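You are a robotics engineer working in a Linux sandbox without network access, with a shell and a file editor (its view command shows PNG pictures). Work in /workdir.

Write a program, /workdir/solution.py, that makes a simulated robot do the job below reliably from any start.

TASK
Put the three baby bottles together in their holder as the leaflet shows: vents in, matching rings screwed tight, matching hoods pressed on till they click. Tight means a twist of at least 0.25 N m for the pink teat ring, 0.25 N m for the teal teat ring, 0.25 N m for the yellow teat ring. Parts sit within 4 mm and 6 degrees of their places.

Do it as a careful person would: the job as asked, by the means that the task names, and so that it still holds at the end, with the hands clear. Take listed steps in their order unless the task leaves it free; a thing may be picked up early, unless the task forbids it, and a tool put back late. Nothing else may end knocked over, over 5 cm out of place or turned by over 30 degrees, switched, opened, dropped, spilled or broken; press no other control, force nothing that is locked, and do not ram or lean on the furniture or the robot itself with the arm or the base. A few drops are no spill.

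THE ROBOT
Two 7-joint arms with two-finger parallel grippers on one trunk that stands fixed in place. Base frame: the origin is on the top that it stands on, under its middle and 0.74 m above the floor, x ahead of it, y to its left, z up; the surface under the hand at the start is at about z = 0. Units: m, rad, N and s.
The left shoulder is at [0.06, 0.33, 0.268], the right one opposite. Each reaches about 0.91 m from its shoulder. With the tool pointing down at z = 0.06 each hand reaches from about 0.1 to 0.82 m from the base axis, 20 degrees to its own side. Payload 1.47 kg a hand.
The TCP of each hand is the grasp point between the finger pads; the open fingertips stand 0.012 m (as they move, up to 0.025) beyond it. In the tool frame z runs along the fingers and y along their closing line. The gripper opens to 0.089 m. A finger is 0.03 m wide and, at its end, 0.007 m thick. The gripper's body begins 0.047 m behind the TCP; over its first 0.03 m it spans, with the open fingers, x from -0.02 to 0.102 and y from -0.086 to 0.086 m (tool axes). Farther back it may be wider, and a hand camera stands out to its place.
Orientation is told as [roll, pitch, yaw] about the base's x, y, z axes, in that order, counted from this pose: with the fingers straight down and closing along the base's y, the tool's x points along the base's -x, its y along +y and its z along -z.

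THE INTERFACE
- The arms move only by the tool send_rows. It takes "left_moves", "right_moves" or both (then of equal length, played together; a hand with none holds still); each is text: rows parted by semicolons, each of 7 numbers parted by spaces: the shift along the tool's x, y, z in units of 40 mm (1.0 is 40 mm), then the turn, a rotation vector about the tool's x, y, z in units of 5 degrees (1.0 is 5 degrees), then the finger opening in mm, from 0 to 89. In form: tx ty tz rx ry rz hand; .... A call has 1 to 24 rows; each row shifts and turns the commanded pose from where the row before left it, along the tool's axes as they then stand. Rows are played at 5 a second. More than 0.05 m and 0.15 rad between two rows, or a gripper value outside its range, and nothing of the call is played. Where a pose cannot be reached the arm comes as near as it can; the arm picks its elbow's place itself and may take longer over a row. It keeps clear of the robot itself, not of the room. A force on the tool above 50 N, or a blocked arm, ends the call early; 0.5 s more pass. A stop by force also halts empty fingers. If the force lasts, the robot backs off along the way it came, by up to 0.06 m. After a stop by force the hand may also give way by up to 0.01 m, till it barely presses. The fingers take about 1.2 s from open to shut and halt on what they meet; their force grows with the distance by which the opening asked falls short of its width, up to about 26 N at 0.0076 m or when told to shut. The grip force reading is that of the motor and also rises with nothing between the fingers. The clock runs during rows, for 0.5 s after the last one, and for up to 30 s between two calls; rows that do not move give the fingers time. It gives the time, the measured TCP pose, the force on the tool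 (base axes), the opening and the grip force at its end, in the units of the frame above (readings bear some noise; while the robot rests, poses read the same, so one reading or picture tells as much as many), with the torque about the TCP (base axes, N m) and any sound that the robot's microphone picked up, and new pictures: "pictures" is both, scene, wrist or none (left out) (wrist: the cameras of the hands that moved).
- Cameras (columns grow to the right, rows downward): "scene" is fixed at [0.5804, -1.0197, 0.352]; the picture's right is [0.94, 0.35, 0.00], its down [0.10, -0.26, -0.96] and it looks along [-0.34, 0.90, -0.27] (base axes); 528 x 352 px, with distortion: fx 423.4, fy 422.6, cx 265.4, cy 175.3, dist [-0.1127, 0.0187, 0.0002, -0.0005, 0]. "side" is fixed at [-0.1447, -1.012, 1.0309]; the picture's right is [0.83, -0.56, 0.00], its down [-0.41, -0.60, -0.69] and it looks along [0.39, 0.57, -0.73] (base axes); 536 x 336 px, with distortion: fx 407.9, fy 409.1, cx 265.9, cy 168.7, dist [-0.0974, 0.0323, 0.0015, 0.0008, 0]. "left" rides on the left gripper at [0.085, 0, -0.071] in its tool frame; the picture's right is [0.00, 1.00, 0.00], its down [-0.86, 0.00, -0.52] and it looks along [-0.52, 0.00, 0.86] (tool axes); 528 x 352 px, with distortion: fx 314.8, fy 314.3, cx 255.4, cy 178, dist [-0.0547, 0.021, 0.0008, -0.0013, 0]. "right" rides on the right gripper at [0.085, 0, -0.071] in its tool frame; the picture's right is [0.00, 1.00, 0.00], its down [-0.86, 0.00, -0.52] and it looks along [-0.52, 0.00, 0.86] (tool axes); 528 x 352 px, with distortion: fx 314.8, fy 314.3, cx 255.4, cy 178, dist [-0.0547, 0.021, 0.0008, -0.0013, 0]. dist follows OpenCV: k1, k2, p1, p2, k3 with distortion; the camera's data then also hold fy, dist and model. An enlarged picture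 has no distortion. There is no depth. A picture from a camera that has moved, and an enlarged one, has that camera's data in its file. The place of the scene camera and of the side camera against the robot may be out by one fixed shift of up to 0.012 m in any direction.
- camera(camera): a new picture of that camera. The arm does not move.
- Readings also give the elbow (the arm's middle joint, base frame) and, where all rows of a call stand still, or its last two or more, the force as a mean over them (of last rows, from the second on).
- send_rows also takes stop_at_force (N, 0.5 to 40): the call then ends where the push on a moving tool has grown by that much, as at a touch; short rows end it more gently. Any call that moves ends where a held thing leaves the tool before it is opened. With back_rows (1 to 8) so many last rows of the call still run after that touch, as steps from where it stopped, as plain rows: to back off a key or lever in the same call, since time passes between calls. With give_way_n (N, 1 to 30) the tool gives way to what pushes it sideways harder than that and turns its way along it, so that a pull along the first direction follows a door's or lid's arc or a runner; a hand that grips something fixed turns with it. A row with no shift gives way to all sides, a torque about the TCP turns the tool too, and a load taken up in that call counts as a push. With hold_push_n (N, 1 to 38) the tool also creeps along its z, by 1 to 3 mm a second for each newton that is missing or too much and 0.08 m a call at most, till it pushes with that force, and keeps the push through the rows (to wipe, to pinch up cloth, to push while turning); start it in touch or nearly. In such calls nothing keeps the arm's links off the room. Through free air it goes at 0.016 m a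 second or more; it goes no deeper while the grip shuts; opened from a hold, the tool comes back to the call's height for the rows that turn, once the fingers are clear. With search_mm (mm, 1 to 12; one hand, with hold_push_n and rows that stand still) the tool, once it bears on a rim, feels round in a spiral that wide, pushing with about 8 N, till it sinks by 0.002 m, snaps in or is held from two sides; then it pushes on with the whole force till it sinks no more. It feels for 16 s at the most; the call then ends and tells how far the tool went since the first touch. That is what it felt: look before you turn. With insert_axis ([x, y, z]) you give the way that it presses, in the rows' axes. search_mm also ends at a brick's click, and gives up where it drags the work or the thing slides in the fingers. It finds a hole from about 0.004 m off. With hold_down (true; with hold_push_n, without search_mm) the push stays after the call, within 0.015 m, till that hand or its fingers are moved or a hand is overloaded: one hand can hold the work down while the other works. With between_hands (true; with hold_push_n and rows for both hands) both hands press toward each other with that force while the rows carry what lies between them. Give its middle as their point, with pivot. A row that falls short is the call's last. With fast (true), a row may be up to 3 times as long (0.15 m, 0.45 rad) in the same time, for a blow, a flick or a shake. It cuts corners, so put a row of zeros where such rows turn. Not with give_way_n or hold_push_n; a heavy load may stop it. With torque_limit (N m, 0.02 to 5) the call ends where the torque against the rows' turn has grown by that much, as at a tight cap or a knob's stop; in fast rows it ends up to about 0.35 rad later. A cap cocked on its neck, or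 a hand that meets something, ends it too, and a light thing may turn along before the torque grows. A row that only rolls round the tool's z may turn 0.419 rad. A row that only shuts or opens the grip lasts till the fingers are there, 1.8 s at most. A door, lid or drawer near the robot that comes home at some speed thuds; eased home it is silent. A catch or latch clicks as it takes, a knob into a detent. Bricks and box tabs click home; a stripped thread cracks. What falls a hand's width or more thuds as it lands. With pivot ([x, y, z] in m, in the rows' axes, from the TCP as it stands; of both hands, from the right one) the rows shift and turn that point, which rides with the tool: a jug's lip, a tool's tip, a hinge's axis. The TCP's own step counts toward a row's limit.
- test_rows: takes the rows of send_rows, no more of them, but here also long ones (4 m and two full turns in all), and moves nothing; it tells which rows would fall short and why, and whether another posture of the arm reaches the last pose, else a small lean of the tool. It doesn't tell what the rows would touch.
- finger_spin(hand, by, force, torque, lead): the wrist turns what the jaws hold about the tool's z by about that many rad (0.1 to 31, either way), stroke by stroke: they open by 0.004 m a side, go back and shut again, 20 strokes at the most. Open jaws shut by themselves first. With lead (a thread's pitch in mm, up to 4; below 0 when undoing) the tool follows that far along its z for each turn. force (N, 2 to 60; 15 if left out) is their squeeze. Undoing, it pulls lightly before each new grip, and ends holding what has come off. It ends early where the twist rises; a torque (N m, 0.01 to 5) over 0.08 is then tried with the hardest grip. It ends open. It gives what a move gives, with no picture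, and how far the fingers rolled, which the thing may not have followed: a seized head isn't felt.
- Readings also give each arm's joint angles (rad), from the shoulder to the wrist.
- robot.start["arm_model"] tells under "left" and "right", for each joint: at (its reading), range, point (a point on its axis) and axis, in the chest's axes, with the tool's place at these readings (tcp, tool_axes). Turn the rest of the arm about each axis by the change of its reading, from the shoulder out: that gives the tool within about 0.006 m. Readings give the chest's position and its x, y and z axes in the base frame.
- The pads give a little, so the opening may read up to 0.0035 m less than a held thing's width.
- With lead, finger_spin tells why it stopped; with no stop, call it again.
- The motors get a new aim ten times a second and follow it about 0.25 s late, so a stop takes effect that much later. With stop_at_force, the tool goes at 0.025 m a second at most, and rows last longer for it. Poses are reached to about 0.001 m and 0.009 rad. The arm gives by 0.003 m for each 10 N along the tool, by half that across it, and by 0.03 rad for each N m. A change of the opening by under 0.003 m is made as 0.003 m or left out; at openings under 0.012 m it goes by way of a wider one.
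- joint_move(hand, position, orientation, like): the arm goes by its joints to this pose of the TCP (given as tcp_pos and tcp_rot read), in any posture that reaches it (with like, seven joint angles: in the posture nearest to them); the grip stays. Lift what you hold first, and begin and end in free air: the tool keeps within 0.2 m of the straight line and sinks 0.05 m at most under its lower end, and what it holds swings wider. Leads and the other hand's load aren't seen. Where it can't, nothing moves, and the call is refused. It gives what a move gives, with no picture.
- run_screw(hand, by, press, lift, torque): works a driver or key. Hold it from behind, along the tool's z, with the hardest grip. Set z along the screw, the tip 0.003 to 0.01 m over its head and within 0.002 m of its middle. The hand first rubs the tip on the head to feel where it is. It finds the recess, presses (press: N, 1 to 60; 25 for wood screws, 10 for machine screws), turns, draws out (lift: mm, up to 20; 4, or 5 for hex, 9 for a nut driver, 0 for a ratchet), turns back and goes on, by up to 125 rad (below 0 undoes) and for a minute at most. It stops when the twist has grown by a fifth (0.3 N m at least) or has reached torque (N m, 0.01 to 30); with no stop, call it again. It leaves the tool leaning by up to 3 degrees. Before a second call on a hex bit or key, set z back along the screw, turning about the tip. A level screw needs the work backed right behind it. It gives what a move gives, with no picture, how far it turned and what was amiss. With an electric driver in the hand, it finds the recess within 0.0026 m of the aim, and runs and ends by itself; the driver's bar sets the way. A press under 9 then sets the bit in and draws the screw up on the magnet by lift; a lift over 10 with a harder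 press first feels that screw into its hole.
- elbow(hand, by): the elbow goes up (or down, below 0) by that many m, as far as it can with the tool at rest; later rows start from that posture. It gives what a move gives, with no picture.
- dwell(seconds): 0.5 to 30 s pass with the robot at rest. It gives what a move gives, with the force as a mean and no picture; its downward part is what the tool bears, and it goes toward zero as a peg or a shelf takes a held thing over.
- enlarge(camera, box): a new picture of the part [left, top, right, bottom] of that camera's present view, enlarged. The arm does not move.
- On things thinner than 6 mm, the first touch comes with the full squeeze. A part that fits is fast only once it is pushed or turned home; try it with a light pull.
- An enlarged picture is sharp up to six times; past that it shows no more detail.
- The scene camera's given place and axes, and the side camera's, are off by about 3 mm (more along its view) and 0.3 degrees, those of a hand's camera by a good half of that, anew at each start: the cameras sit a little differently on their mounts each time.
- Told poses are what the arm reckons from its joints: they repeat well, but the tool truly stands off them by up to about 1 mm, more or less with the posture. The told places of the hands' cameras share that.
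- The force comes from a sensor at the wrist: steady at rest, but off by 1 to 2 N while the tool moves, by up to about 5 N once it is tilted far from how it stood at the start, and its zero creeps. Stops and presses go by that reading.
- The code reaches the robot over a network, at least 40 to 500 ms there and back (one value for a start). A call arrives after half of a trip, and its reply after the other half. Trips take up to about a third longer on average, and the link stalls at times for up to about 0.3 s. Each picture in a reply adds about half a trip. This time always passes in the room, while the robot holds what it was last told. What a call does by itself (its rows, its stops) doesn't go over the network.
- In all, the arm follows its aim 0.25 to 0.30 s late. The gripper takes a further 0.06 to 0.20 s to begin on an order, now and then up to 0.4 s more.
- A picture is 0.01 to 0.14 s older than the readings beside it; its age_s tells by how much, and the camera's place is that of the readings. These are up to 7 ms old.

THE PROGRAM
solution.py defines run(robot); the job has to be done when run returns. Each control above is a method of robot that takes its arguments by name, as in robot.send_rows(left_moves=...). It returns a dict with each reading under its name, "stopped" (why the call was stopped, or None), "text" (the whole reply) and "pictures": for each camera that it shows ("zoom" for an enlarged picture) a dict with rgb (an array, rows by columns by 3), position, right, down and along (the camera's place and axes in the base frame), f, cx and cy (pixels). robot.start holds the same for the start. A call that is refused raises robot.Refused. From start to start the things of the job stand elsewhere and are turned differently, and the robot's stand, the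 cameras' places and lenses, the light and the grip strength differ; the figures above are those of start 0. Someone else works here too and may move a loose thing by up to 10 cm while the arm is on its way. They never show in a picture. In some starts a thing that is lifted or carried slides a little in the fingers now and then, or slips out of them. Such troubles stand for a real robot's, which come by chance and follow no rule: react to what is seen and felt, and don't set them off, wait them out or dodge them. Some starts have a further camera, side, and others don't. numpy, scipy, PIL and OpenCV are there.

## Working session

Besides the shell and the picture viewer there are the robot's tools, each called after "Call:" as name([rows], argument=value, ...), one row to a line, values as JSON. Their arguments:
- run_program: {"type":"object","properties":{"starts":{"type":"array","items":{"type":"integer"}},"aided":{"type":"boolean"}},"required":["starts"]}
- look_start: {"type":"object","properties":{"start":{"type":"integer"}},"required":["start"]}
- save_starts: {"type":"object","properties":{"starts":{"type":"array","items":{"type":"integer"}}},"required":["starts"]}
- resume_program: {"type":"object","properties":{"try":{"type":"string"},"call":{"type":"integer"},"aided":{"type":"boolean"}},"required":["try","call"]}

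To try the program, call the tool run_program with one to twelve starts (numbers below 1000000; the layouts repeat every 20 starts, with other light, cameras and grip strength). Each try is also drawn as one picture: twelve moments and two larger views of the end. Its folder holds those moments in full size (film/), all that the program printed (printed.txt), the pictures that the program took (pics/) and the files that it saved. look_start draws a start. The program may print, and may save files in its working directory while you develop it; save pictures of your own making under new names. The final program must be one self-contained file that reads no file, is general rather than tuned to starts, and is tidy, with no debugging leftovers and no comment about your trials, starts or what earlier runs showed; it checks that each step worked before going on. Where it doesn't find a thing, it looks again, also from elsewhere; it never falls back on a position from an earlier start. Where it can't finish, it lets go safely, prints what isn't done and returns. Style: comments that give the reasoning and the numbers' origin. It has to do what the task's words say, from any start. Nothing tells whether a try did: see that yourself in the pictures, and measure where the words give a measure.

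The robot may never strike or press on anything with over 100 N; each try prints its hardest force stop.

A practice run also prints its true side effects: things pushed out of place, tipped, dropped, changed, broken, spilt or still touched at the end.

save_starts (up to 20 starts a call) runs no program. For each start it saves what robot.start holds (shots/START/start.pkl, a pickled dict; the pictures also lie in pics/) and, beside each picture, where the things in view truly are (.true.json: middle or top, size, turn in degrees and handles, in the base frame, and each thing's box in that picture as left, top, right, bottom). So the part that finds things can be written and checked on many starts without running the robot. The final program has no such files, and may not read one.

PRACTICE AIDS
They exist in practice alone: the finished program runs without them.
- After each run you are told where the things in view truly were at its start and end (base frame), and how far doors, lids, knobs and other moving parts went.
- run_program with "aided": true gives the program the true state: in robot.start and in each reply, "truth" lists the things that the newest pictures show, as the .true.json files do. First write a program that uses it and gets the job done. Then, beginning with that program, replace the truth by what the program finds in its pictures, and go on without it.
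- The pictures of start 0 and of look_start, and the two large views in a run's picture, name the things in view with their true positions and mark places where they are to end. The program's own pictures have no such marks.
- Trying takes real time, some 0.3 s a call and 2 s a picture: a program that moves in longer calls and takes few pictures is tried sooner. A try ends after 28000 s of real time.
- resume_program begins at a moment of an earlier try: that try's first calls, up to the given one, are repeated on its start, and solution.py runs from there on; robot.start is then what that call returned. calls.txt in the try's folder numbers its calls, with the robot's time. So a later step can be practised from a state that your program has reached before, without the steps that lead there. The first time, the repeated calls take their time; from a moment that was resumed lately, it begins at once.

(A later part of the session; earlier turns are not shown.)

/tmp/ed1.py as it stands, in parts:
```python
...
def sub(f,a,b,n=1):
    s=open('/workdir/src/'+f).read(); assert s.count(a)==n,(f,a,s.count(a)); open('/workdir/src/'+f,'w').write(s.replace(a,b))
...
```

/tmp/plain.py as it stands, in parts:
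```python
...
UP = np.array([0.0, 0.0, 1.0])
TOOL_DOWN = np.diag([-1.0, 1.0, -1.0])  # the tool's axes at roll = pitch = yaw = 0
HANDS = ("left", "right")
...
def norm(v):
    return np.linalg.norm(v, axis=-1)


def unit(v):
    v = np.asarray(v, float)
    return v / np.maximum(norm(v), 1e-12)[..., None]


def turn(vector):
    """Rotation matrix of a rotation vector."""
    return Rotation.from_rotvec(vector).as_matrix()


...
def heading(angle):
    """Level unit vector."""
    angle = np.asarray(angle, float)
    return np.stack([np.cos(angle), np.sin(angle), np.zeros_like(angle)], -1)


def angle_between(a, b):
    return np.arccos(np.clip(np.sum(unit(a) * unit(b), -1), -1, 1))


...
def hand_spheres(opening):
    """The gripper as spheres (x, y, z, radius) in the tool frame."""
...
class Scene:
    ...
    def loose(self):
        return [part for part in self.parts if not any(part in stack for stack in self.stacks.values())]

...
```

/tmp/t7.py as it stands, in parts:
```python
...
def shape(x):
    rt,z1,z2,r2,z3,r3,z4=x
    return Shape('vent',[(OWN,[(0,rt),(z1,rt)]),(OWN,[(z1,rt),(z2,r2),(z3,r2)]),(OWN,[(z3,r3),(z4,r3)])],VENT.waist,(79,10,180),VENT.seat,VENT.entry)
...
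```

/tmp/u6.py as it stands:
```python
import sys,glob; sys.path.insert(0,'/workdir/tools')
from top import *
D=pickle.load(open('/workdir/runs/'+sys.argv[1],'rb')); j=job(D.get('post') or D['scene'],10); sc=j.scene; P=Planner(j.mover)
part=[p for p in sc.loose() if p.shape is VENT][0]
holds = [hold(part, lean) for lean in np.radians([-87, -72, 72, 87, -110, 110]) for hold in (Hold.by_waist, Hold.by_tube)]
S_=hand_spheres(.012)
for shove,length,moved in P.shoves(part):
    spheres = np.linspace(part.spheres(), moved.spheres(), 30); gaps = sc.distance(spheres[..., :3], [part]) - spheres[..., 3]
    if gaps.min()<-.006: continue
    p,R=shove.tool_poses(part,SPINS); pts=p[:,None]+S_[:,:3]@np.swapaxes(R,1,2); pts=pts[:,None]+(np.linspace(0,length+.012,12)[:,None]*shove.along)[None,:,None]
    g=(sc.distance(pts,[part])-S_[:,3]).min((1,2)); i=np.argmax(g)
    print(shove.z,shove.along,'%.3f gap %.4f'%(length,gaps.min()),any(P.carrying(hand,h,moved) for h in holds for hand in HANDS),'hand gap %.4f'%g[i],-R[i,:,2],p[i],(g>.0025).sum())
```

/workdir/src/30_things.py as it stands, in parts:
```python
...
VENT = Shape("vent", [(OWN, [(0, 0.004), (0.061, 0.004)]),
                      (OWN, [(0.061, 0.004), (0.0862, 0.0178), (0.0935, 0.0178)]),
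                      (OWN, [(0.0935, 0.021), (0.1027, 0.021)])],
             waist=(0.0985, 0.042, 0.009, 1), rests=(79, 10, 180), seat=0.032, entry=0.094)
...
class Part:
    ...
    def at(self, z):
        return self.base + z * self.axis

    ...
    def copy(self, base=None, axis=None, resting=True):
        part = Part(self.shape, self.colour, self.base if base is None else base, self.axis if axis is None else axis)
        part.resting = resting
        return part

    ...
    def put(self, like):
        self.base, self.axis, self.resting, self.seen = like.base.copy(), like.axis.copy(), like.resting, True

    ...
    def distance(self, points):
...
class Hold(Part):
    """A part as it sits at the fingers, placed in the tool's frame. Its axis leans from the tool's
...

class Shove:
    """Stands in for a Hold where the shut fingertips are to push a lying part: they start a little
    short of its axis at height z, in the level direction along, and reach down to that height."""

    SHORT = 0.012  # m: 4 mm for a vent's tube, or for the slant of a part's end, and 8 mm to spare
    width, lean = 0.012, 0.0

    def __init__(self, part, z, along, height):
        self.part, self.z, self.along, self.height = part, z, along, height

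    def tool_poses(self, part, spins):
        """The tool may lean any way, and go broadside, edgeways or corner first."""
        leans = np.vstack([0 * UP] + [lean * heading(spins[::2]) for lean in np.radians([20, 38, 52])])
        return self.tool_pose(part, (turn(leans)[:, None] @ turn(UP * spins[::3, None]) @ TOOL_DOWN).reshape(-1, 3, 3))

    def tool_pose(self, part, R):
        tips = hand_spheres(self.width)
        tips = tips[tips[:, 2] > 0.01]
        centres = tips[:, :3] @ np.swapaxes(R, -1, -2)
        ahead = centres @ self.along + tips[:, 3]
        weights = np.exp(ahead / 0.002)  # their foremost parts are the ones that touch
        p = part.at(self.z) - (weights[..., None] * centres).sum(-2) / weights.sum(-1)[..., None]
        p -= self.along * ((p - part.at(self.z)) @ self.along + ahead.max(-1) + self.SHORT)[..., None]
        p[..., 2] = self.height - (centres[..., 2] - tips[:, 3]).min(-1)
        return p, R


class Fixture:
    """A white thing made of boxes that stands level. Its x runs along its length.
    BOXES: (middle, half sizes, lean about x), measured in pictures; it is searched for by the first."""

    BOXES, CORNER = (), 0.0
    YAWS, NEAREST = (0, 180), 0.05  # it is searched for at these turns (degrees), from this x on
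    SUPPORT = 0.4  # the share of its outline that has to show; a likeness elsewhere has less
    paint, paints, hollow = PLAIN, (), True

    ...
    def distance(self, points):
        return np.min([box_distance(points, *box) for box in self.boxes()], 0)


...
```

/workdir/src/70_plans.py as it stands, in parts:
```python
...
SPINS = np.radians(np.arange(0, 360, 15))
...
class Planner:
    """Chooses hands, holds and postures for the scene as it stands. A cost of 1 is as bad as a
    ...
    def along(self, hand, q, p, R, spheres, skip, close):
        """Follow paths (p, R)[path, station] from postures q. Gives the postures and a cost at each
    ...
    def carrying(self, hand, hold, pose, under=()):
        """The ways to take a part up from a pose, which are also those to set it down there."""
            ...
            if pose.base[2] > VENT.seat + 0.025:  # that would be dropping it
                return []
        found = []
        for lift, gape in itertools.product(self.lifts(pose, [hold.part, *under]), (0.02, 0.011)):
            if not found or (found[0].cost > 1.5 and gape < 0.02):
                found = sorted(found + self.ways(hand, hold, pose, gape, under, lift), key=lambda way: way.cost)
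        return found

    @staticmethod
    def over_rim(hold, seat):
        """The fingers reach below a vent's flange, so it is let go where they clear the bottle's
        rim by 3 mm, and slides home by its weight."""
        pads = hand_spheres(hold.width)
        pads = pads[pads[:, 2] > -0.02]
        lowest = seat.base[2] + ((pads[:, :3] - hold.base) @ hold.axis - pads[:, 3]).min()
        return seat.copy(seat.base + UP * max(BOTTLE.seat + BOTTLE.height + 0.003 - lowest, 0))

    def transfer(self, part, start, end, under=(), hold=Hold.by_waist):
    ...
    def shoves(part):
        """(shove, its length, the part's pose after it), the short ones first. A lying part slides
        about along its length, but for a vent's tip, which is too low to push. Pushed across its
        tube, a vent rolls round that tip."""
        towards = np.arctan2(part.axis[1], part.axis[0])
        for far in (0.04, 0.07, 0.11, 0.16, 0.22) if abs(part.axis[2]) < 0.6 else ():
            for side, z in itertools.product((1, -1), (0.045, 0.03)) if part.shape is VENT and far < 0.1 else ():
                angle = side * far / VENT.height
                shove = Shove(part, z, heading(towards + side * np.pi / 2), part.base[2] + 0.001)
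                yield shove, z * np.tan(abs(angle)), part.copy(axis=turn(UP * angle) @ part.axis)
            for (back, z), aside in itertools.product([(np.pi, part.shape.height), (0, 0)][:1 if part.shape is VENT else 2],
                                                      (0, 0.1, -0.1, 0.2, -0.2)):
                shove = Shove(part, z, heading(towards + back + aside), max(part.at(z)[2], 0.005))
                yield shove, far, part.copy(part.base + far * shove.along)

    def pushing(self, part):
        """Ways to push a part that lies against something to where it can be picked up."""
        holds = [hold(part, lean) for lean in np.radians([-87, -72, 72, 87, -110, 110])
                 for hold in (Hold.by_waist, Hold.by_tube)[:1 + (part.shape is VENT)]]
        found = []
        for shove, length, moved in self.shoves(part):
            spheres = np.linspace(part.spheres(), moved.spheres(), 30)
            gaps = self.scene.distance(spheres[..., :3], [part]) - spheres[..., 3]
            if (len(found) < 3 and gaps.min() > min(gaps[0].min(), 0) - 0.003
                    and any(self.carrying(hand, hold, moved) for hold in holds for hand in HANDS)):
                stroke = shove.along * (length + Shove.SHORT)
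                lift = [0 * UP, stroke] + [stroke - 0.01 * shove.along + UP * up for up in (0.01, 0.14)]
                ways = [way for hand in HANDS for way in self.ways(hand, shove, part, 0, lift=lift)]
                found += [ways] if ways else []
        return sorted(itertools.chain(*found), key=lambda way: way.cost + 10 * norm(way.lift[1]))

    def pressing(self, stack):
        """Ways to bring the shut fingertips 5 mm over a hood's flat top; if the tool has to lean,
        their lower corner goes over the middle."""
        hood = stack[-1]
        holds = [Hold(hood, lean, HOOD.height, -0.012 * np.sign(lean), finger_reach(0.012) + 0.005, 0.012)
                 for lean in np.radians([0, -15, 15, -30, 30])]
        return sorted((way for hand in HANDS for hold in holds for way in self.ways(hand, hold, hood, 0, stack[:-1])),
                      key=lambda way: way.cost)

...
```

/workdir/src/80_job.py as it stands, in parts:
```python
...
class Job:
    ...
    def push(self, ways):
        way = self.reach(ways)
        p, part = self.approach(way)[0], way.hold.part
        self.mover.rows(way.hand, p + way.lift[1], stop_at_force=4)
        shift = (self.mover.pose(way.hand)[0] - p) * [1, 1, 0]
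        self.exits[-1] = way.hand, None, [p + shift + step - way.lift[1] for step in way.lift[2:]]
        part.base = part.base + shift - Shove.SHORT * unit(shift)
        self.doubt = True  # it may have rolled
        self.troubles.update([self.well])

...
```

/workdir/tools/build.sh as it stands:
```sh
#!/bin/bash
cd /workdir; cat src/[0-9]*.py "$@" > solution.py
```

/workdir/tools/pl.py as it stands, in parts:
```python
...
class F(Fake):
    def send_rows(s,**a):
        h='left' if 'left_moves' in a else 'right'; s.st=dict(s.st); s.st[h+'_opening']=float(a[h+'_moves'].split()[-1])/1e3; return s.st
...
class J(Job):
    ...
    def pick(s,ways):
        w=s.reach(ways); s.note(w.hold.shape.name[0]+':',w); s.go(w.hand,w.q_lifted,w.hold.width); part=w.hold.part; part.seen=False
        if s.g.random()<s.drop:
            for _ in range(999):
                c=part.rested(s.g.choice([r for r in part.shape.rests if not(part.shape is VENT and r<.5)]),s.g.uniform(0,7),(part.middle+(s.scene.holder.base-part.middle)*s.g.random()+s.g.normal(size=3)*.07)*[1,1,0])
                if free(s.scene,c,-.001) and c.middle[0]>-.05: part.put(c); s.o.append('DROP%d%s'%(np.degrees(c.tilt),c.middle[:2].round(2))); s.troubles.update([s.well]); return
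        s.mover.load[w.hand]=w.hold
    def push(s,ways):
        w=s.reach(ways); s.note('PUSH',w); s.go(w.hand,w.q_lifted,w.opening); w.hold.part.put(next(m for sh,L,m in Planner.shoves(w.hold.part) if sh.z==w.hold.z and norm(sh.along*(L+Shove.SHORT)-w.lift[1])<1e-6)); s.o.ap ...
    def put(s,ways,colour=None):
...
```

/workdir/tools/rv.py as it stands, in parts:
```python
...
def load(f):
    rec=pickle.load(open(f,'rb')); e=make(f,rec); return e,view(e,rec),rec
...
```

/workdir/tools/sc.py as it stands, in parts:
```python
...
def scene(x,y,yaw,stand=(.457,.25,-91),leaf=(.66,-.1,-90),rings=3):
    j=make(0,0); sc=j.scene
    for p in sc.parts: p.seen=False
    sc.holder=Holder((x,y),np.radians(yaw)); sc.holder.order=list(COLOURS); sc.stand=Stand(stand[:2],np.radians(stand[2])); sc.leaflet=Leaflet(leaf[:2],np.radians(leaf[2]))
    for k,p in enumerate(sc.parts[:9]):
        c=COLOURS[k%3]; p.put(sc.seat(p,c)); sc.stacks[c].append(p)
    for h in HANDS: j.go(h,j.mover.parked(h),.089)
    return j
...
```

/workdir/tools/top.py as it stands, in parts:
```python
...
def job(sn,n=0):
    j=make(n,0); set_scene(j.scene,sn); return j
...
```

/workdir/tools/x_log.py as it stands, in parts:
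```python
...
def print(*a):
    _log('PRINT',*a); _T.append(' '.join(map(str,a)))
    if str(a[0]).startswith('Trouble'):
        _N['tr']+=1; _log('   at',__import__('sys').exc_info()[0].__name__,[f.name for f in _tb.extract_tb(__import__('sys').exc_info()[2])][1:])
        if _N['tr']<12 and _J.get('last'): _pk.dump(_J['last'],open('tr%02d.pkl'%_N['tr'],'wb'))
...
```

```bash
cd /workdir; python3 - <<'E'
import sys; sys.path.insert(0,'/tmp')
from ed1 import sub
sub('30_things.py','''    short of its axis at height z, in the level direction along, and reach down to that height."""

    SHORT = 0.012  # m: 4 mm for a vent's tube, or for the slant of a part's end, and 8 mm to spare
    width, lean = 0.012, 0.0

    def __init__(self, part, z, along, height):
        self.part, self.z, self.along, self.height = part, z, along, height
''','''    short of its axis at its height z, in the level direction along, and reach down to a level."""

    SHORT = 0.009  # m: 4 mm for a vent's tube, or for the slant of a part's end, and 5 mm to spare
    width, lean = 0.012, 0.0

    def __init__(self, part, z, along, level):
        self.part, self.z, self.along, self.level = part, z, along, level
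''')
sub('30_things.py','self.height - (centres','self.level - (centres')
sub('70_plans.py','''(0.045, 0.03)) if''','''(0.045, 0.035, 0.025)) if''')
sub('70_plans.py','''part.base[2] + 0.001)''','''part.at(z)[2] - 0.004)''')
sub('70_plans.py','''max(part.at(z)[2], 0.005))''','''part.at(z)[2] + 0.005)''')
sub('70_plans.py','''        holds = [hold(part, lean) for lean in np.radians([-87, -72, 72, 87, -110, 110])
''','''        holds = [hold(part, lean) for lean in np.radians([-87, -72, 72, 87, -50, 50, -110, 110])
''')
E
tools/build.sh; cp solution.py /tmp/plain.py; sed -i 's/87, -110, 110/87,-50,50, -110, 110/; s/length+.012/length+Shove.SHORT/' /tmp/u6.py; python3 /tmp/u6.py 034_start30/sv02.pkl
```

```text
0.045 [ 0.062 -0.998  0.   ] 0.018 gap -0.0028 True hand gap -0.0069 [-0.533  0.308  0.788] [0.369 0.042 0.038] 0
0.035 [ 0.062 -0.998  0.   ] 0.014 gap -0.0028 True hand gap -0.0015 [-0.171  0.296  0.94 ] [0.362 0.041 0.034] 0
0.025 [ 0.062 -0.998  0.   ] 0.010 gap -0.0028 True hand gap 0.0054 [-0.682  0.394  0.616] [0.346 0.045 0.032] 17
0.1027 [-0.998 -0.062  0.   ] 0.040 gap -0.0028 False hand gap 0.0028 [-0.    -0.788  0.616] [0.459 0.003 0.051] 1
0.1027 [-0.987 -0.161  0.   ] 0.040 gap -0.0028 False hand gap 0.0013 [-0.    -0.788  0.616] [0.464 0.004 0.056] 0
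0.1027 [-0.999  0.038  0.   ] 0.040 gap -0.0032 False hand gap 0.0054 [-0.    -0.788  0.616] [ 0.458 -0.001  0.051] 6
0.1027 [-0.966 -0.259  0.   ] 0.040 gap -0.0028 False hand gap 0.0018 [-0.    -0.788  0.616] [0.463 0.006 0.056] 0
0.045 [ 0.062 -0.998  0.   ] 0.037 gap -0.0028 True hand gap -0.0063 [-0.682  0.394  0.616] [0.366 0.046 0.034] 0
0.035 [ 0.062 -0.998  0.   ] 0.028 gap -0.0028 True hand gap -0.0042 [-0.682  0.394  0.616] [0.356 0.045 0.034] 0
0.025 [ 0.062 -0.998  0.   ] 0.020 gap -0.0028 True hand gap 0.0003 [-0.394  0.682  0.616] [0.351 0.048 0.03 ] 0
0.1027 [-0.998 -0.062  0.   ] 0.070 gap -0.0043 False hand gap 0.0003 [-0.    -0.788  0.616] [0.464 0.003 0.056] 0
0.1027 [-0.999  0.038  0.   ] 0.070 gap -0.0032 False hand gap 0.0009 [-0.    -0.342  0.94 ] [0.46  0.007 0.055] 0
0.1027 [-0.999  0.038  0.   ] 0.110 gap -0.0032 False hand gap 0.0003 [ 0.296 -0.171  0.94 ] [0.464 0.011 0.056] 0
0.1027 [-0.999  0.038  0.   ] 0.160 gap -0.0032 True hand gap -0.0020 [ 0.296 -0.171  0.94 ] [0.464 0.011 0.056] 0
0.1027 [-0.999  0.038  0.   ] 0.220 gap -0.0032 True hand gap -0.0034 [ 0.296 -0.171  0.94 ] [0.464 0.011 0.056] 0
```

```bash
cd /workdir; head -c 300 tools/x_model0.py; echo; echo "KEEP=True; TMAX=640; TRMAX=5" > /tmp/keep2.py; tools/build.sh tools/x_log.py tools/x_model0.py /tmp/keep2.py; sed -n 147,151p runs/034_start30/calls.txt
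```

```text
MODEL0={'left': {'at': [0.52098, 0.16755, 0.19164, 1.73259, -0.03368, 1.24564, -2.4206], 'range': [[-3.05433, 3.05433], [-2.02458, 2.05949], [-3.05433, 3.05433], [-0.05236, 3.15905], [-3.05433, 3.05433], [-1.65806, 3.10669], [-3.05433, 3.05433]], 'point': [[0.06, 0.33, 0.0], [0.06, 0.33, 0.0], [0.10
147 295.4 s send_rows
148 296.8 s send_rows
149 297.1 s camera
150 303.1 s joint_move
151 303.3 s camera
```

Call:
resume_program(try="034_start30", call=149, aided=true)

```text
start 30: the program ran to its end; ended at 641 s after 106 calls; force stops 0; side effects: none; picture: runs/035_start30/film.png
truly, at the start (base frame, m): bottle holder middle [0.307, -0.135, 0.016], turned -92.0 degrees; pink bottle middle [0.161, 0.149, 0.059], turned 28.0 degrees; vent tube middle [0.299, 0.055, 0.013], turned -174.0 degrees; teal bottle middle [0.283, 0.306, 0.059], turned 6.0 degrees; vent tube middle [0.488, -0.034, 0.013], turned -80.0 degrees; yellow bottle middle [0.168, -0.188, 0.059], turned -180.0 degrees; vent tube middle [0.383, 0.012, 0.013], turned 92.0 degrees; pink teat ring middle [0.142, -0.437, 0.031], turned 159.0 degrees; pink bottle hood middle [0.368, -0.367, 0.026], turned 136.0 degrees; teal teat ring middle [0.567, -0.503, 0.031], turned 75.0 degrees; teal bottle hood middle [0.253, -0.481, 0.026], turned -127.0 degrees; yellow teat ring middle [0.433, -0.226, 0.031], turned 36.0 degrees; yellow bottle hood middle [0.193, -0.267, 0.026], turned -79.0 degrees; vent stand middle [0.416, 0.142, 0.052], turned -92.0 degrees; leaflet middle [0.672, -0.111, 0.133], turned -86.0 degrees
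truly, at the end (base frame, m): bottle holder middle [0.307, -0.135, 0.016], turned -92.0 degrees; pink bottle middle [0.31, -0.048, 0.067], turned 103.0 degrees; vent tube middle [0.31, -0.047, 0.084], turned -9.0 degrees; teal bottle middle [0.307, -0.135, 0.067], turned 6.0 degrees; vent tube middle [0.306, -0.135, 0.084], turned -61.0 degrees; yellow bottle middle [0.305, -0.22, 0.067], turned -180.0 degrees; vent tube middle [0.383, 0.012, 0.013], turned 92.0 degrees; pink teat ring middle [0.142, -0.437, 0.031], turned 159.0 degrees; pink bottle hood middle [0.368, -0.367, 0.026], turned 136.0 degrees; teal teat ring middle [0.567, -0.503, 0.031], turned 75.0 degrees; teal bottle hood middle [0.253, -0.481, 0.026], turned -127.0 degrees; yellow teat ring middle [0.433, -0.226, 0.031], turned 36.0 degrees; yellow bottle hood middle [0.193, -0.267, 0.026], turned -79.0 degrees; vent stand middle [0.416, 0.142, 0.052], turned -92.0 degrees; leaflet middle [0.672, -0.111, 0.133], turned -86.0 degrees
t=641 cpu=154 calls=107 pics=37                                             ^^^^^^^^^^^^^^^^^^^^^^^^^^^^^^^
RuntimeError: dev limit
```

```bash
cd /workdir; grep -v "^  \(File\|  \)[^r ]" runs/035_start30/log.txt | cut -c1-200 | grep -v "^    \|^  File" | head -60
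```

```text
 297.1     1 #0 survey
 387.6    36 #27   surveyed 11 unseen [] {'pink': 2, 'teal': 2, 'yellow': 1} ['yellow', 'teal', 'pink']
 387.6    36 #27   err [-0.2  0.2] dyaw 0.3 ['[-0.1  0.4  0. ] tilt 0/0', '[-0.9  0.5  0. ] tilt 0/0', '[-0.5  0.2  0. ] tilt 0/0', '[-1.  -0.7  0. ] tilt 80/80', '[-0.1 -0.6 -0.6] tilt 0/0', '[ 0.1  
 387.6    71 #27 push right blue vent lean 0 cost 1.9 at [0.3513 0.0404 0.0335] 
 387.6    71 #28     rows r 1  [0.1702, -0.1062, 0.1884] F [1.0, 0.7, -0.2] Tz -0.04 op 0.0115  
 422.4    71 #29 approach right blue vent lean 0 cost 1.9 at [0.3513 0.0404 0.0335]
 422.4    71 #30     rows r 1  [0.3339, 0.071, 0.1692] F [1.0, 0.4, -0.2] Tz -0.08 op 0.0115  
 423.4    71 #31    look 1 blue vent moved [0.3 0.7 0.4] ev 0.51/0.65 edge 76/80 err [-0.6 -0.1  0.4] tilt 82/80
 423.4    71 #32     rows r 4  [0.3404, 0.0609, 0.0951] F [1.1, 0.8, -0.1] Tz -0.09 op 0.0115  
 425.5    71 #33    look 2 blue vent moved [-0.9  1.7  2.2] ev 0.21/0.70 edge 60/69 err [-1.5  1.6  2.6] tilt 83/80
 425.5    71 #34     rows r 1  [0.3405, 0.061, 0.0908] F [1.1, 0.7, -0.2] Tz -0.09 op 0.0115  
 427.0    71 #35     rows r 3 {'stop_at_force': 5} [0.3507, 0.0429, 0.0339] F [0.8, 0.7, -0.1] Tz -0.08 op 0.0115  
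 430.2    71 #36     rows r 1 {'stop_at_force': 4} [0.3517, 0.0242, 0.0339] F [0.9, 0.6, -0.5] Tz -0.08 op 0.0115  
 431.8    71 #37     rows r 1  [0.3508, 0.034, 0.0441] F [1.1, 0.5, -0.4] Tz -0.08 op 0.0115  
 432.8    71 #38     rows r 6  [0.351, 0.0345, 0.1745] F [0.9, 0.5, -0.3] Tz -0.08 op 0.0115  
 435.0    71 #38 survey
 486.3    76 #60   surveyed 10 unseen [] {'pink': 2, 'teal': 2, 'yellow': 1} ['yellow', 'teal', 'pink']
 486.3    76 #60   err [0.1 0.5] dyaw 0.2 ['[0.4 0.4 0. ] tilt 0/0', '[-0.5  0.3  0. ] tilt 0/0', '[-0.1  0.2  0. ] tilt 0/0', '[-0.5 -0.7  0.1] tilt 80/80', '[ 0.4 -0.6 -0.6] tilt 0/0', '[ 0.5  0.3 -
 486.3   111 #60 push right blue vent lean 0 cost 2.0 at [0.3517 0.0405 0.0337] 
 521.0   111 #63     rows r 1  [0.1424, -0.6955, 0.3473] F [1.2, 0.9, -0.3] Tz -0.02 op 0.0115  
 528.2   111 #65 approach right blue vent lean 0 cost 2.0 at [0.3517 0.0405 0.0337]
 528.2   111 #66     rows r 1  [0.3345, 0.0709, 0.1693] F [1.2, 0.7, -0.4] Tz -0.08 op 0.0115  
 529.3   112 #67    look 3 blue vent moved [0.  0.7 0.5] ev 0.47/0.61 edge 76/81 err [-0.5  0.   0.5] tilt 82/80
 529.3   112 #68     rows r 4  [0.3409, 0.0598, 0.0948] F [0.9, 0.4, -0.3] Tz -0.08 op 0.0115  
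 531.4   112 #69    look 4 blue vent moved [-1.5  1.3  2.2] ev 0.23/0.71 edge 65/68 err [-2.   1.4  2.8] tilt 83/80
 531.4   112 #70     rows r 1  [0.3401, 0.0597, 0.0905] F [1.2, 0.8, -0.5] Tz -0.09 op 0.0115  
 533.0   112 #71     rows r 3 {'stop_at_force': 5} [0.35, 0.0424, 0.0337] F [1.1, 0.7, -0.4] Tz -0.09 op 0.0115  
 537.0   112 #72     rows r 1 {'stop_at_force': 4} [0.351, 0.0238, 0.0341] F [1.2, 0.7, -0.4] Tz -0.09 op 0.0115  
 538.6   112 #73     rows r 1  [0.35, 0.0336, 0.044] F [1.2, 0.6, -0.3] Tz -0.1 op 0.0115  
 539.6   112 #74     rows r 6  [0.3497, 0.0333, 0.1746] F [1.2, 0.6, -0.3] Tz -0.09 op 0.0115  
 541.6   112 #74 survey
 592.7   116 #96   surveyed 10 unseen [] {'pink': 2, 'teal': 2, 'yellow': 1} ['yellow', 'teal', 'pink']
 592.7   116 #96   err [-0.3  0.3] dyaw 0.2 ['[-0.1  0.5  0. ] tilt 0/0', '[-0.7  0.2  0. ] tilt 0/0', '[-0.3 -0.2  0. ] tilt 0/0', '[-1.  -0.8 -0. ] tilt 80/80', '[-0.1 -0.5 -0.6] tilt 0/0', '[ 0.3  
 592.7   153 #96 push right blue vent lean 0 cost 2.2 at [0.3513 0.0404 0.0334] 
 628.3   153 #99     rows r 1  [0.142, -0.6955, 0.3478] F [1.7, 0.8, -0.5] Tz 0.0 op 0.0115  
 635.6   153 #101 approach right blue vent lean 0 cost 2.2 at [0.3513 0.0404 0.0334]
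 635.6   153 #102     rows r 1  [0.3343, 0.0708, 0.1688] F [1.5, 0.5, -0.4] Tz -0.09 op 0.0115  
 636.7   154 #103    look 5 blue vent moved [0.2 0.8 0.3] ev 0.51/0.65 edge 77/80 err [-0.8 -0.   0.3] tilt 82/80
 636.7   154 #104     rows r 4  [0.3406, 0.0608, 0.0944] F [1.7, 0.5, -0.7] Tz -0.09 op 0.0115  
 639.6   154 #105    look 6 blue vent moved [-0.9  1.2  2.3] ev 0.23/0.77 edge 63/64 err [-1.7  1.2  2.6] tilt 83/80
 639.6   154 #106     rows r 1  [0.3406, 0.0608, 0.0902] F [1.7, 0.6, -0.2] Tz -0.1 op 0.0115  
 641.0   154 #107 Traceback (most recent call last):
RuntimeError: dev limit
```

```bash
cd /workdir; python3 - <<'E'
import sys; sys.path.insert(0,'/tmp')
from ed1 import sub
s=open('/workdir/src/30_things.py').read()
a=s.index('class Shove:'); b=s.index('class Fixture:')
s=s[:a]+'''class Shove:
    """Stands in for a Hold where the shut fingertips are to push a lying part in the level direction
    along. They start a little short of its axis at its height z, and so much above it."""

    SHORT = 0.013  # m: 4 mm each for a fingertip's corner and for a vent's tube, and 5 mm to spare
    width, lean = 0.012, 0.0

    def __init__(self, part, z, along, above):
        self.part, self.z, self.along, self.above = part, z, along, above

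    def tool_poses(self, part, spins):
        """The tool may lean any way, and go broadside, edgeways or corner first."""
        leans = np.vstack([0 * UP] + [lean * heading(spins[::2]) for lean in np.radians([10, 22, 36, 50])])
        return self.tool_pose(part, (turn(leans)[:, None] @ turn(UP * spins[::2, None]) @ TOOL_DOWN).reshape(-1, 3, 3))

    def tool_pose(self, part, R):
        """What touches is the fingertips' leading edge, and of that its lower end."""
        tips = hand_spheres(self.width)[:, :3]
        tips = tips[tips[:, 2] > tips[:, 2].max() - 0.001] @ np.swapaxes(R, -1, -2)
        weights = np.exp(tips @ (self.along - 0.5 * UP) / 0.002)[..., None]
        return part.at(self.z) - self.SHORT * self.along + self.above * UP - (weights * tips).sum(-2) / weights.sum(-2), R


'''+s[b:]
open('/workdir/src/30_things.py','w').write(s)
sub('70_plans.py','''part.at(z)[2] - 0.004)''','''0)''')
sub('70_plans.py','''part.at(z)[2] + 0.005)''','''0.008)''')
sub('70_plans.py','''stroke = shove.along * (length + Shove.SHORT)''','''stroke = shove.along * (length + 0.006)''')
sub('80_job.py','Shove.SHORT * unit','0.006 * unit')
s=open('/workdir/tools/pl.py').read().replace('L+Shove.SHORT','L+.006'); open('/workdir/tools/pl.py','w').write(s)
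E
tools/build.sh; cp solution.py /tmp/plain.py; sed -i 's/length+Shove.SHORT/length+.006/; s/g=(sc.distance(pts,\[part\])-S_\[:,3\]).min((1,2))/g=(np.minimum(sc.distance(pts,[part]),pts[...,2]+.0005)-S_[:,3]).min((1,2))/' /tmp/u6.py; python3 /tmp/u6.py 034_start30/sv02.pkl
```

```text
0.045 [ 0.062 -0.998  0.   ] 0.018 gap -0.0028 True hand gap -0.0062 [ 0.383 -0.663  0.643] [0.384 0.02  0.036] 0
0.035 [ 0.062 -0.998  0.   ] 0.014 gap -0.0028 True hand gap -0.0025 [-0.15   0.087  0.985] [0.363 0.035 0.03 ] 0
0.025 [ 0.062 -0.998  0.   ] 0.010 gap -0.0028 True hand gap 0.0009 [-0.174  0.     0.985] [0.357 0.036 0.029] 0
0.1027 [-0.998 -0.062  0.   ] 0.040 gap -0.0028 False hand gap 0.0044 [-0.    -0.766  0.643] [ 0.459 -0.     0.045] 11
0.1027 [-0.987 -0.161  0.   ] 0.040 gap -0.0028 False hand gap 0.0037 [-0.    -0.766  0.643] [0.458 0.002 0.046] 6
0.1027 [-0.999  0.038  0.   ] 0.040 gap -0.0032 False hand gap 0.0046 [-0.    -0.766  0.643] [ 0.457 -0.003  0.043] 11
0.1027 [-0.966 -0.259  0.   ] 0.040 gap -0.0028 False hand gap 0.0022 [-0.    -0.766  0.643] [0.456 0.005 0.048] 0
0.045 [ 0.062 -0.998  0.   ] 0.037 gap -0.0028 True hand gap -0.0062 [ 0.383 -0.663  0.643] [0.384 0.02  0.036] 0
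0.035 [ 0.062 -0.998  0.   ] 0.028 gap -0.0028 True hand gap -0.0039 [ 0.383 -0.663  0.643] [0.372 0.015 0.031] 0
0.025 [ 0.062 -0.998  0.   ] 0.020 gap -0.0028 True hand gap 0.0007 [ 0.187 -0.324  0.927] [0.358 0.03  0.033] 0
0.1027 [-0.998 -0.062  0.   ] 0.070 gap -0.0043 False hand gap 0.0030 [-0.    -0.588  0.809] [0.46  0.002 0.047] 1
0.1027 [-0.999  0.038  0.   ] 0.070 gap -0.0032 False hand gap 0.0026 [-0.    -0.766  0.643] [ 0.46  -0.002  0.044] 1
0.1027 [-0.999  0.038  0.   ] 0.110 gap -0.0032 False hand gap -0.0005 [-0.087 -0.15   0.985] [0.453 0.012 0.052] 0
0.1027 [-0.999  0.038  0.   ] 0.160 gap -0.0032 True hand gap -0.0030 [-0.087 -0.15   0.985] [0.453 0.012 0.052] 0
0.1027 [-0.999  0.038  0.   ] 0.220 gap -0.0032 True hand gap -0.0025 [-0.087 -0.15   0.985] [0.453 0.012 0.052] 0
```

```bash
cd /workdir; python3 - <<'E'
import sys; sys.path.insert(0,'/tmp')
from ed1 import sub
s=open('/workdir/src/30_things.py').read()
a=s.index('class Shove:'); b=s.index('class Fixture:')
s=s[:a]+'''class Shove:
    """Stands in for a Hold where the shut fingertips are to push a lying part at its end z."""

    GAP = 0.009  # m: how far short of that end they start
    width, lean = 0.012, 0.0

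    def __init__(self, part, z):
        self.part, self.z = part, z
        self.ahead = unit((part.middle - part.at(z)) * [1, 1, 0])

    def tool_poses(self, part, spins):
        """The tool may lean any way, and go broadside, edgeways or corner first."""
        leans = np.vstack([0 * UP] + [lean * heading(spins[::2]) for lean in np.radians([18, 35, 50])])
        return self.tool_pose(part, (turn(leans)[:, None] @ turn(UP * spins[::3, None]) @ TOOL_DOWN).reshape(-1, 3, 3))

    def tool_pose(self, part, R):
        """What touches is the lower end of the fingertips' leading edge; it goes just above the axis."""
        tips = hand_spheres(self.width)[:, :3]
        tips = tips[tips[:, 2] > tips[:, 2].max() - 0.001] @ np.swapaxes(R, -1, -2)
        weights = np.exp(tips @ (self.ahead - 0.5 * UP) / 0.002)[..., None]
        edge = (weights * tips).sum(-2) / weights.sum(-2) + 0.004 * self.ahead
        return part.at(self.z) - self.GAP * self.ahead + 0.006 * UP - edge, R

    def outcome(self, far, aside):
        """The fingers' stroke that takes the end so far, at an angle aside from the part's length,
        and the part's pose after it. The end rolls along with them, and the part swings round
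        like a trailer that is backed up."""
        shift = far * turn(UP * aside) @ self.ahead
        swing = aside - 2 * np.arctan(np.tan(aside / 2) * np.exp(far / self.part.shape.height))
        axis = turn(UP * swing) @ self.part.axis
        return shift + self.GAP * self.ahead, self.part.copy(self.part.at(self.z) + shift - self.z * axis, axis)


'''+s[b:]
open('/workdir/src/30_things.py','w').write(s)
s=open('/workdir/src/70_plans.py').read()
a=s.index('    @staticmethod\n    def shoves'); b=s.index('    def pressing(self')
s=s[:a]+'''    def pushing(self, part):
        """Ways to push a part that lies against something to where it can be picked up, the short
        pushes first. A vent's tip is too low to push, and too sharp a swing would lose its flange."""
        shoves = [Shove(part, z) for z in (part.shape.height, 0)[:1 if part.shape is VENT else 2] if abs(part.axis[2]) < 0.6]
        holds = [hold(part, lean) for lean in np.radians([-87, -72, 72, 87, -50, 50, -110, 110])
                 for hold in (Hold.by_waist, Hold.by_tube)[:1 + (part.shape is VENT)]]
        found = []
        for far, shove, aside in itertools.product((0.03, 0.05, 0.08, 0.12, 0.17), shoves, (0, 0.3, -0.3, 0.7, -0.7)):
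            stroke, moved = shove.outcome(far, aside)
            spheres = np.linspace(part.spheres(), moved.spheres(), 30)
            gaps = self.scene.distance(spheres[..., :3], [part]) - spheres[..., 3]
            if (len(found) < 3 and abs(aside) * far < 0.04 and gaps.min() > min(gaps[0].min(), 0) - 0.003
                    and any(self.carrying(hand, hold, moved) for hold in holds for hand in HANDS)):
                lift = [0 * UP, stroke] + [stroke - Shove.GAP * shove.ahead + UP * up for up in (0.01, 0.14)]
                ways = [way for hand in HANDS for way in self.ways(hand, shove, part, 0, lift=lift)]
                found += [ways] if ways else []
        return sorted(itertools.chain(*found), key=lambda way: way.cost)

'''+s[b:]
open('/workdir/src/70_plans.py','w').write(s)
sub('80_job.py','0.006 * unit(shift)','Shove.GAP * way.hold.ahead')
s=open('/workdir/tools/pl.py').read()
a=s.index('w.hold.part.put(next('); b=s.index(" s.troubles.update([s.well])\n    def put")
s=s[:a]+"d=w.lift[1]-Shove.GAP*w.hold.ahead; al=np.arcsin(np.cross(w.hold.ahead,unit(d))[2]); w.hold.part.put(w.hold.outcome(norm(d),al)[1]); s.o.append('(%.2f %.1f tilt %.0f)'%(norm(d),al,np.degrees(angle_between(w.R[:,2],-UP))));"+s[b:]
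open('/workdir/tools/pl.py','w').write(s)
E
tools/build.sh; cp solution.py /tmp/plain.py; OMP_NUM_THREADS=1 timeout 560 python3 /tmp/t8.py 034_start30/sv02.pkl 032_start19/sv02.pkl
```

```text
034_start30/sv02.pkl 93s ROOM(blue vent) !the blue vent can't be reached. ROOM(blue vent) !the blue vent can't be reached. ROOM(blue vent) !the blue vent can't be reached. ROOM(blue vent) !the blue vent can't be reached. ROOM(blue vent) !the blue vent can't be reached. ROOM(blue vent) !the blue vent can't be reached. ROOM(blue vent) !the blue vent can't be reached. ROOM(blue vent) !the blue vent can't be reached. t:R-30/0
032_start19/sv02.pkl 88s PUSHL0/0.9 (0.05 0.7 tilt 18) v:L-40/1.9 >L-40/0.7 t:R0/0.1 >R0/0.1 S2.00 t:R0/0.1 >R0/0.0 S2.00 t:L-15/0.2 >L-15/0.2 S2.00 h:R-15/0.7 >R-15/0.1 h:R0/0.3 >R0/0.1 h:R0/0.1 >R0/0.1
```

```bash
cd /workdir; cat > /tmp/u6.py <<'E'
import sys,glob; sys.path.insert(0,'/workdir/tools')
from top import *
D=pickle.load(open('/workdir/runs/'+sys.argv[1],'rb')); j=job(D.get('post') or D['scene'],10); sc=j.scene; P=Planner(j.mover)
part=[p for p in sc.loose() if p.shape is VENT][0]
holds = [hold(part, lean) for lean in np.radians([-87, -72, 72, 87,-50,50,-30, -110, 110]) for hold in (Hold.by_waist, Hold.by_tube)]
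S_=hand_spheres(.012); shove=Shove(part,VENT.height)
for far in (.02,.03,.04,.05,.06):
  for aside in (.3,.7,.9,1.1):
    stroke,moved=shove.outcome(far,aside)
    spheres = np.linspace(part.spheres(), moved.spheres(), 30); gaps = sc.distance(spheres[..., :3], [part]) - spheres[..., 3]
    p,R=shove.tool_poses(part,SPINS); pts=p[:,None]+S_[:,:3]@np.swapaxes(R,1,2); pts=pts[:,None]+(np.linspace(0,1,12)[:,None]*stroke)[None,:,None]
    g=(np.minimum(sc.distance(pts,[part]),pts[...,2]+.0005)-S_[:,3]).min((1,2)); i=np.argmax(g)
    print(far,aside,moved.at(.1),moved.base,'gap %.4f'%(gaps.min()),[(round(np.degrees(h.lean)),h.width) for h in holds if P.carrying('right',h,moved)],'hand gap %.4f'%g[i],(g>.0025).sum())
E
python3 /tmp/u6.py 034_start30/sv02.pkl
```

```text
0.02 0.3 [0.411 0.007 0.021] [0.313 0.007 0.003] gap -0.0028 [] hand gap 0.0071 17
0.02 0.7 [0.416 0.001 0.021] [0.318 0.008 0.003] gap -0.0028 [] hand gap 0.0107 38
0.02 0.9 [ 0.419 -0.002  0.021] [0.321 0.008 0.003] gap -0.0028 [] hand gap 0.0110 41
0.02 1.1 [ 0.422 -0.004  0.021] [0.325 0.008 0.003] gap -0.0028 [] hand gap 0.0112 45
0.03 0.3 [0.402 0.004 0.021] [0.304 0.008 0.003] gap -0.0028 [] hand gap 0.0073 20
0.03 0.7 [ 0.409 -0.006  0.021] [0.311 0.008 0.003] gap -0.0028 [] hand gap 0.0110 34
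0.03 0.9 [ 0.413 -0.01   0.021] [0.316 0.008 0.003] gap -0.0028 [] hand gap 0.0110 37
0.03 1.1 [ 0.418 -0.013  0.021] [0.322 0.008 0.003] gap -0.0028 [(-30, 0.042)] hand gap 0.0115 43
0.04 0.3 [0.393 0.    0.021] [0.295 0.008 0.003] gap -0.0028 [] hand gap 0.0076 14
0.04 0.7 [ 0.401 -0.013  0.021] [0.306 0.009 0.003] gap -0.0028 [] hand gap 0.0110 33
0.04 0.9 [ 0.407 -0.018  0.021] [0.313 0.009 0.003] gap -0.0028 [(-30, 0.042)] hand gap 0.0111 35
0.04 1.1 [ 0.414 -0.022  0.021] [0.321 0.008 0.003] gap -0.0028 [(-30, 0.042)] hand gap 0.0115 40
0.05 0.3 [ 0.383 -0.003  0.021] [0.286 0.009 0.003] gap -0.0054 [] hand gap 0.0076 13
0.05 0.7 [ 0.394 -0.019  0.021] [0.301 0.011 0.003] gap -0.0028 [(-30, 0.042)] hand gap 0.0110 28
0.05 0.9 [ 0.402 -0.026  0.021] [0.31  0.01  0.003] gap -0.0028 [(72, 0.042), (-50, 0.042), (50, 0.042), (-30, 0.042)] hand gap 0.0113 37
0.05 1.1 [ 0.411 -0.031  0.021] [0.32  0.008 0.003] gap -0.0028 [(72, 0.042), (-50, 0.042), (50, 0.042), (-30, 0.042)] hand gap 0.0115 41
0.06 0.3 [ 0.374 -0.006  0.021] [0.277 0.01  0.003] gap -0.0136 [] hand gap 0.0079 12
0.06 0.7 [ 0.387 -0.026  0.021] [0.296 0.012 0.003] gap -0.0078 [(-30, 0.042)] hand gap 0.0110 26
0.06 0.9 [ 0.396 -0.034  0.021] [0.308 0.01  0.003] gap -0.0045 [(72, 0.042), (-50, 0.042), (50, 0.042), (-30, 0.042)] hand gap 0.0115 34
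0.06 1.1 [ 0.407 -0.039  0.021] [0.321 0.008 0.003] gap -0.0056 [(-72, 0.042), (72, 0.042), (-50, 0.042), (50, 0.042), (-30, 0.042)] hand gap 0.0115 41
```

```bash
cd /workdir; python3 - <<'E'
import sys; sys.path.insert(0,'/tmp')
from ed1 import sub
sub('70_plans.py','(0, 0.3, -0.3, 0.7, -0.7)','(0, 0.2, -0.2, 0.5, -0.5, 0.9, -0.9)')
sub('70_plans.py','abs(aside) * far < 0.04 and','abs(aside) * far < 0.05 and')
E
tools/build.sh; cp solution.py /tmp/plain.py; echo "KEEP=True; TMAX=620; TRMAX=5" > /tmp/keep2.py; tools/build.sh tools/x_log.py tools/x_model0.py /tmp/keep2.py
```

```text
(no output)
```

Call:
resume_program(try="034_start30", call=149, aided=true)

```text
start 30: the program ran to its end; ended at 624 s after 100 calls; force stops 0; side effects: none; picture: runs/036_start30/film.png
truly, at the start (base frame, m): bottle holder middle [0.307, -0.135, 0.016], turned -92.0 degrees; pink bottle middle [0.161, 0.149, 0.059], turned 28.0 degrees; vent tube middle [0.299, 0.055, 0.013], turned -174.0 degrees; teal bottle middle [0.283, 0.306, 0.059], turned 6.0 degrees; vent tube middle [0.488, -0.034, 0.013], turned -80.0 degrees; yellow bottle middle [0.168, -0.188, 0.059], turned -180.0 degrees; vent tube middle [0.383, 0.012, 0.013], turned 92.0 degrees; pink teat ring middle [0.142, -0.437, 0.031], turned 159.0 degrees; pink bottle hood middle [0.368, -0.367, 0.026], turned 136.0 degrees; teal teat ring middle [0.567, -0.503, 0.031], turned 75.0 degrees; teal bottle hood middle [0.253, -0.481, 0.026], turned -127.0 degrees; yellow teat ring middle [0.433, -0.226, 0.031], turned 36.0 degrees; yellow bottle hood middle [0.193, -0.267, 0.026], turned -79.0 degrees; vent stand middle [0.416, 0.142, 0.052], turned -92.0 degrees; leaflet middle [0.672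, -0.111, 0.133], turned -86.0 degrees
truly, at the end (base frame, m): bottle holder middle [0.307, -0.135, 0.016], turned -92.0 degrees; pink bottle middle [0.31, -0.048, 0.067], turned 103.0 degrees; vent tube middle [0.31, -0.047, 0.084], turned -9.0 degrees; teal bottle middle [0.307, -0.135, 0.067], turned 6.0 degrees; vent tube middle [0.306, -0.135, 0.084], turned -61.0 degrees; yellow bottle middle [0.305, -0.22, 0.067], turned -180.0 degrees; vent tube middle [0.368, 0.014, 0.013], turned 85.0 degrees; pink teat ring middle [0.142, -0.437, 0.031], turned 159.0 degrees; pink bottle hood middle [0.368, -0.367, 0.026], turned 136.0 degrees; teal teat ring middle [0.567, -0.503, 0.031], turned 75.0 degrees; teal bottle hood middle [0.253, -0.481, 0.026], turned -127.0 degrees; yellow teat ring middle [0.433, -0.226, 0.031], turned 36.0 degrees; yellow bottle hood middle [0.193, -0.267, 0.026], turned -79.0 degrees
t=624 cpu=110 calls=101 pics=39 the blue vent can't be reached. | the blue vent can't be reached. |                                             ^^^^^^^^^^^^^^^^^^^^^^^^^^^^^^^
RuntimeError: dev limit
```

```bash
cd /workdir; cat runs/036_start30/log.txt | cut -c1-170 | grep -v "^    \|^  File" | grep -v "  err \[.*dyaw" | head -34
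```

```text
 297.1     0 #0 survey
 387.3    37 #27   surveyed 11 unseen [] {'pink': 2, 'teal': 2, 'yellow': 1} ['yellow', 'teal', 'pink']
 387.3    49 #27 push left blue vent lean 0 cost 1.4 at [0.4632 0.009  0.046 ] 
 406.8    49 #30     rows l 1  [0.1417, 0.6957, 0.3477] F [0.3, -0.2, 0.1] Tz -0.01 op 0.0121  
 414.3    49 #32 approach left blue vent lean 0 cost 1.4 at [0.4632 0.009  0.046 ]
 414.3    49 #33     rows l 1  [0.4787, -0.0172, 0.1692] F [-0.9, -0.7, 0.8] Tz -0.07 op 0.0121  
 416.1    50 #34    look 1 blue vent moved [0.6 0.  1. ] ev 0.86/0.92 edge 82/82 err [-0.2 -0.6  1.3] tilt 79/80
 416.1    50 #35     rows l 3  [0.4734, -0.0087, 0.1101] F [-1.1, -0.8, 0.6] Tz -0.08 op 0.0121  
 418.0    50 #36    look 2 blue vent moved [-0.4  0.4 -0.1] ev 0.66/0.83 edge 80/80 err [-0.6 -0.2  1.1] tilt 79/80
 418.0    50 #37     rows l 1  [0.4728, -0.0065, 0.105] F [-0.8, -1.0, 0.9] Tz -0.07 op 0.0121  
 419.5    50 #38     rows l 3 {'stop_at_force': 5} [0.4632, 0.0097, 0.0473] F [-0.8, -0.7, 0.6] Tz -0.07 op 0.0121  
 422.7    50 #39     rows l 3 {'stop_at_force': 4} [0.4255, -0.0321, 0.0477] F [-0.6, -1.0, 0.7] Tz -0.06 op 0.0121  
 425.9    50 #40     rows l 1  [0.4346, -0.0309, 0.0572] F [-0.7, -0.7, 0.9] Tz -0.05 op 0.0121  
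 426.9    50 #41     rows l 6  [0.4341, -0.031, 0.1882] F [-0.9, -0.8, 0.5] Tz -0.07 op 0.0121  
 429.0    50 #41 survey
 478.3    61 #63   surveyed 10 unseen [] {'pink': 2, 'teal': 2, 'yellow': 1} ['yellow', 'teal', 'pink']
 478.3    86 #63 make_room blue vent
 478.3    86 #63 PRINT Trouble: the blue vent can't be reached.
 478.3    86 #63    at Trouble ['step', 'g', 'make_room']
 478.3    86 #63 survey
 561.1    91 #85   surveyed 10 unseen [] {'pink': 2, 'teal': 2, 'yellow': 1} ['yellow', 'teal', 'pink']
 561.1   109 #85 make_room blue vent
 561.1   109 #85 PRINT Trouble: the blue vent can't be reached.
 561.1   109 #85    at Trouble ['step', 'g', 'make_room']
 561.1   109 #85 survey
 623.7   110 #101   surveyed 6 unseen [] {'pink': 2, 'teal': 2, 'yellow': 1} ['yellow', 'teal', 'pink']
 623.7   110 #101 Traceback (most recent call last):
RuntimeError: dev limit
```

```bash
cd /workdir; cat > solution.py <<'E'
import numpy as np
from scipy.spatial.transform import Rotation
def run(robot):
    s=robot.start; R=Rotation.from_euler('xyz',s['left_tcp_rot']).as_matrix()@np.diag([-1.,1,-1])
    d=np.array([.0297,-.0071,-.0506]); d=d/np.linalg.norm(d)*.01@R/.04
    rows=';'.join(['%.4f %.4f %.4f 0 0 0 62'%tuple(d)]*10)
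    print(robot.test_rows(left_moves=rows)['text'][:600])
    r=robot.send_rows(left_moves=rows); print(r['left_joint angles'],r['left_tcp_pos'],r['text'][:300])
E
```

```text
(no output)
```

Call:
resume_program(try="034_start31", call=123, aided=true)

```text
start 31: the program ran to its end; ended at 239 s after 2 calls; force stops 0; side effects: none; picture: runs/037_start31/film.png
truly, at the start (base frame, m): bottle holder middle [0.244, 0.009, 0.016], turned -22.0 degrees; pink bottle middle [0.288, 0.204, 0.059], turned 102.0 degrees; vent tube middle [0.473, 0.396, 0.013], turned -102.0 degrees; teal bottle middle [0.19, 0.385, 0.059], turned -153.0 degrees; vent tube middle [0.452, 0.194, 0.015], turned 112.0 degrees; yellow bottle middle [0.428, -0.014, 0.059], turned -178.0 degrees; vent tube middle [0.205, 0.267, 0.013], turned -29.0 degrees; pink teat ring middle [0.456, -0.452, 0.031], turned 113.0 degrees; pink bottle hood middle [0.392, -0.235, 0.026], turned -83.0 degrees; teal teat ring middle [0.249, -0.216, 0.031], turned -143.0 degrees; teal bottle hood middle [0.264, -0.334, 0.026], turned -142.0 degrees; yellow teat ring middle [0.517, -0.332, 0.031], turned -154.0 degrees; yellow bottle hood middle [0.361, -0.383, 0.026], turned -89.0 degrees; vent stand middle [0.415, 0.25, 0.052], turned -90.0 degrees; leaflet middle [0.659, 0.066, 0.133], turned -94.0 degrees
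truly, at the end (base frame, m): bottle holder middle [0.244, 0.009, 0.016], turned -22.0 degrees; pink bottle middle [0.164, 0.043, 0.067], turned 102.0 degrees; vent tube middle [0.473, 0.396, 0.013], turned -102.0 degrees; teal bottle middle [0.244, 0.01, 0.067], turned 132.0 degrees; vent tube middle [0.452, 0.194, 0.015], turned 112.0 degrees; yellow bottle middle [0.324, -0.023, 0.067], turned 167.0 degrees; vent tube middle [0.164, 0.043, 0.084], turned -155.0 degrees; pink teat ring middle [0.456, -0.452, 0.031], turned 113.0 degrees; pink bottle hood middle [0.392, -0.235, 0.026], turned -83.0 degrees; teal teat ring middle [0.249, -0.216, 0.031], turned -143.0 degrees; teal bottle hood middle [0.264, -0.334, 0.026], turned -142.0 degrees; yellow teat ring middle [0.517, -0.332, 0.031], turned -154.0 degrees; yellow bottle hood middle [0.361, -0.383, 0.026], turned -89.0 degrees; vent stand middle [0.415, 0.25, 0.052], turned -90.0 degrees
left hand would fall short: row 5, 8, 9, 10 (row 5: the arm would meet the robot's body; short by 0.01 m and 0.0 rad; another posture of the arm reaches the last pose)
[-0.878, 0.401, -0.548, 3.086, -1.51, -1.306, -0.305] [0.3162, 0.4278, 0.1287] t: 238.6
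left_tcp_pos: [0.3162, 0.4278, 0.1287]
left_tcp_rot: [0.004, 1.094, 2.941]
left_wrist_force: [-0.2, 0.2, 2.2]
left_torque: [0.06, 0.27, -0.02]
left_opening: 0.0624
left_grasp_force: 0.0
left_joint angles: [-0.878, 0.401, -0.548, 3.086, -1.51, -1.306, -0.305]
left_elbow: [0.139, 0.4669, 0.52
```

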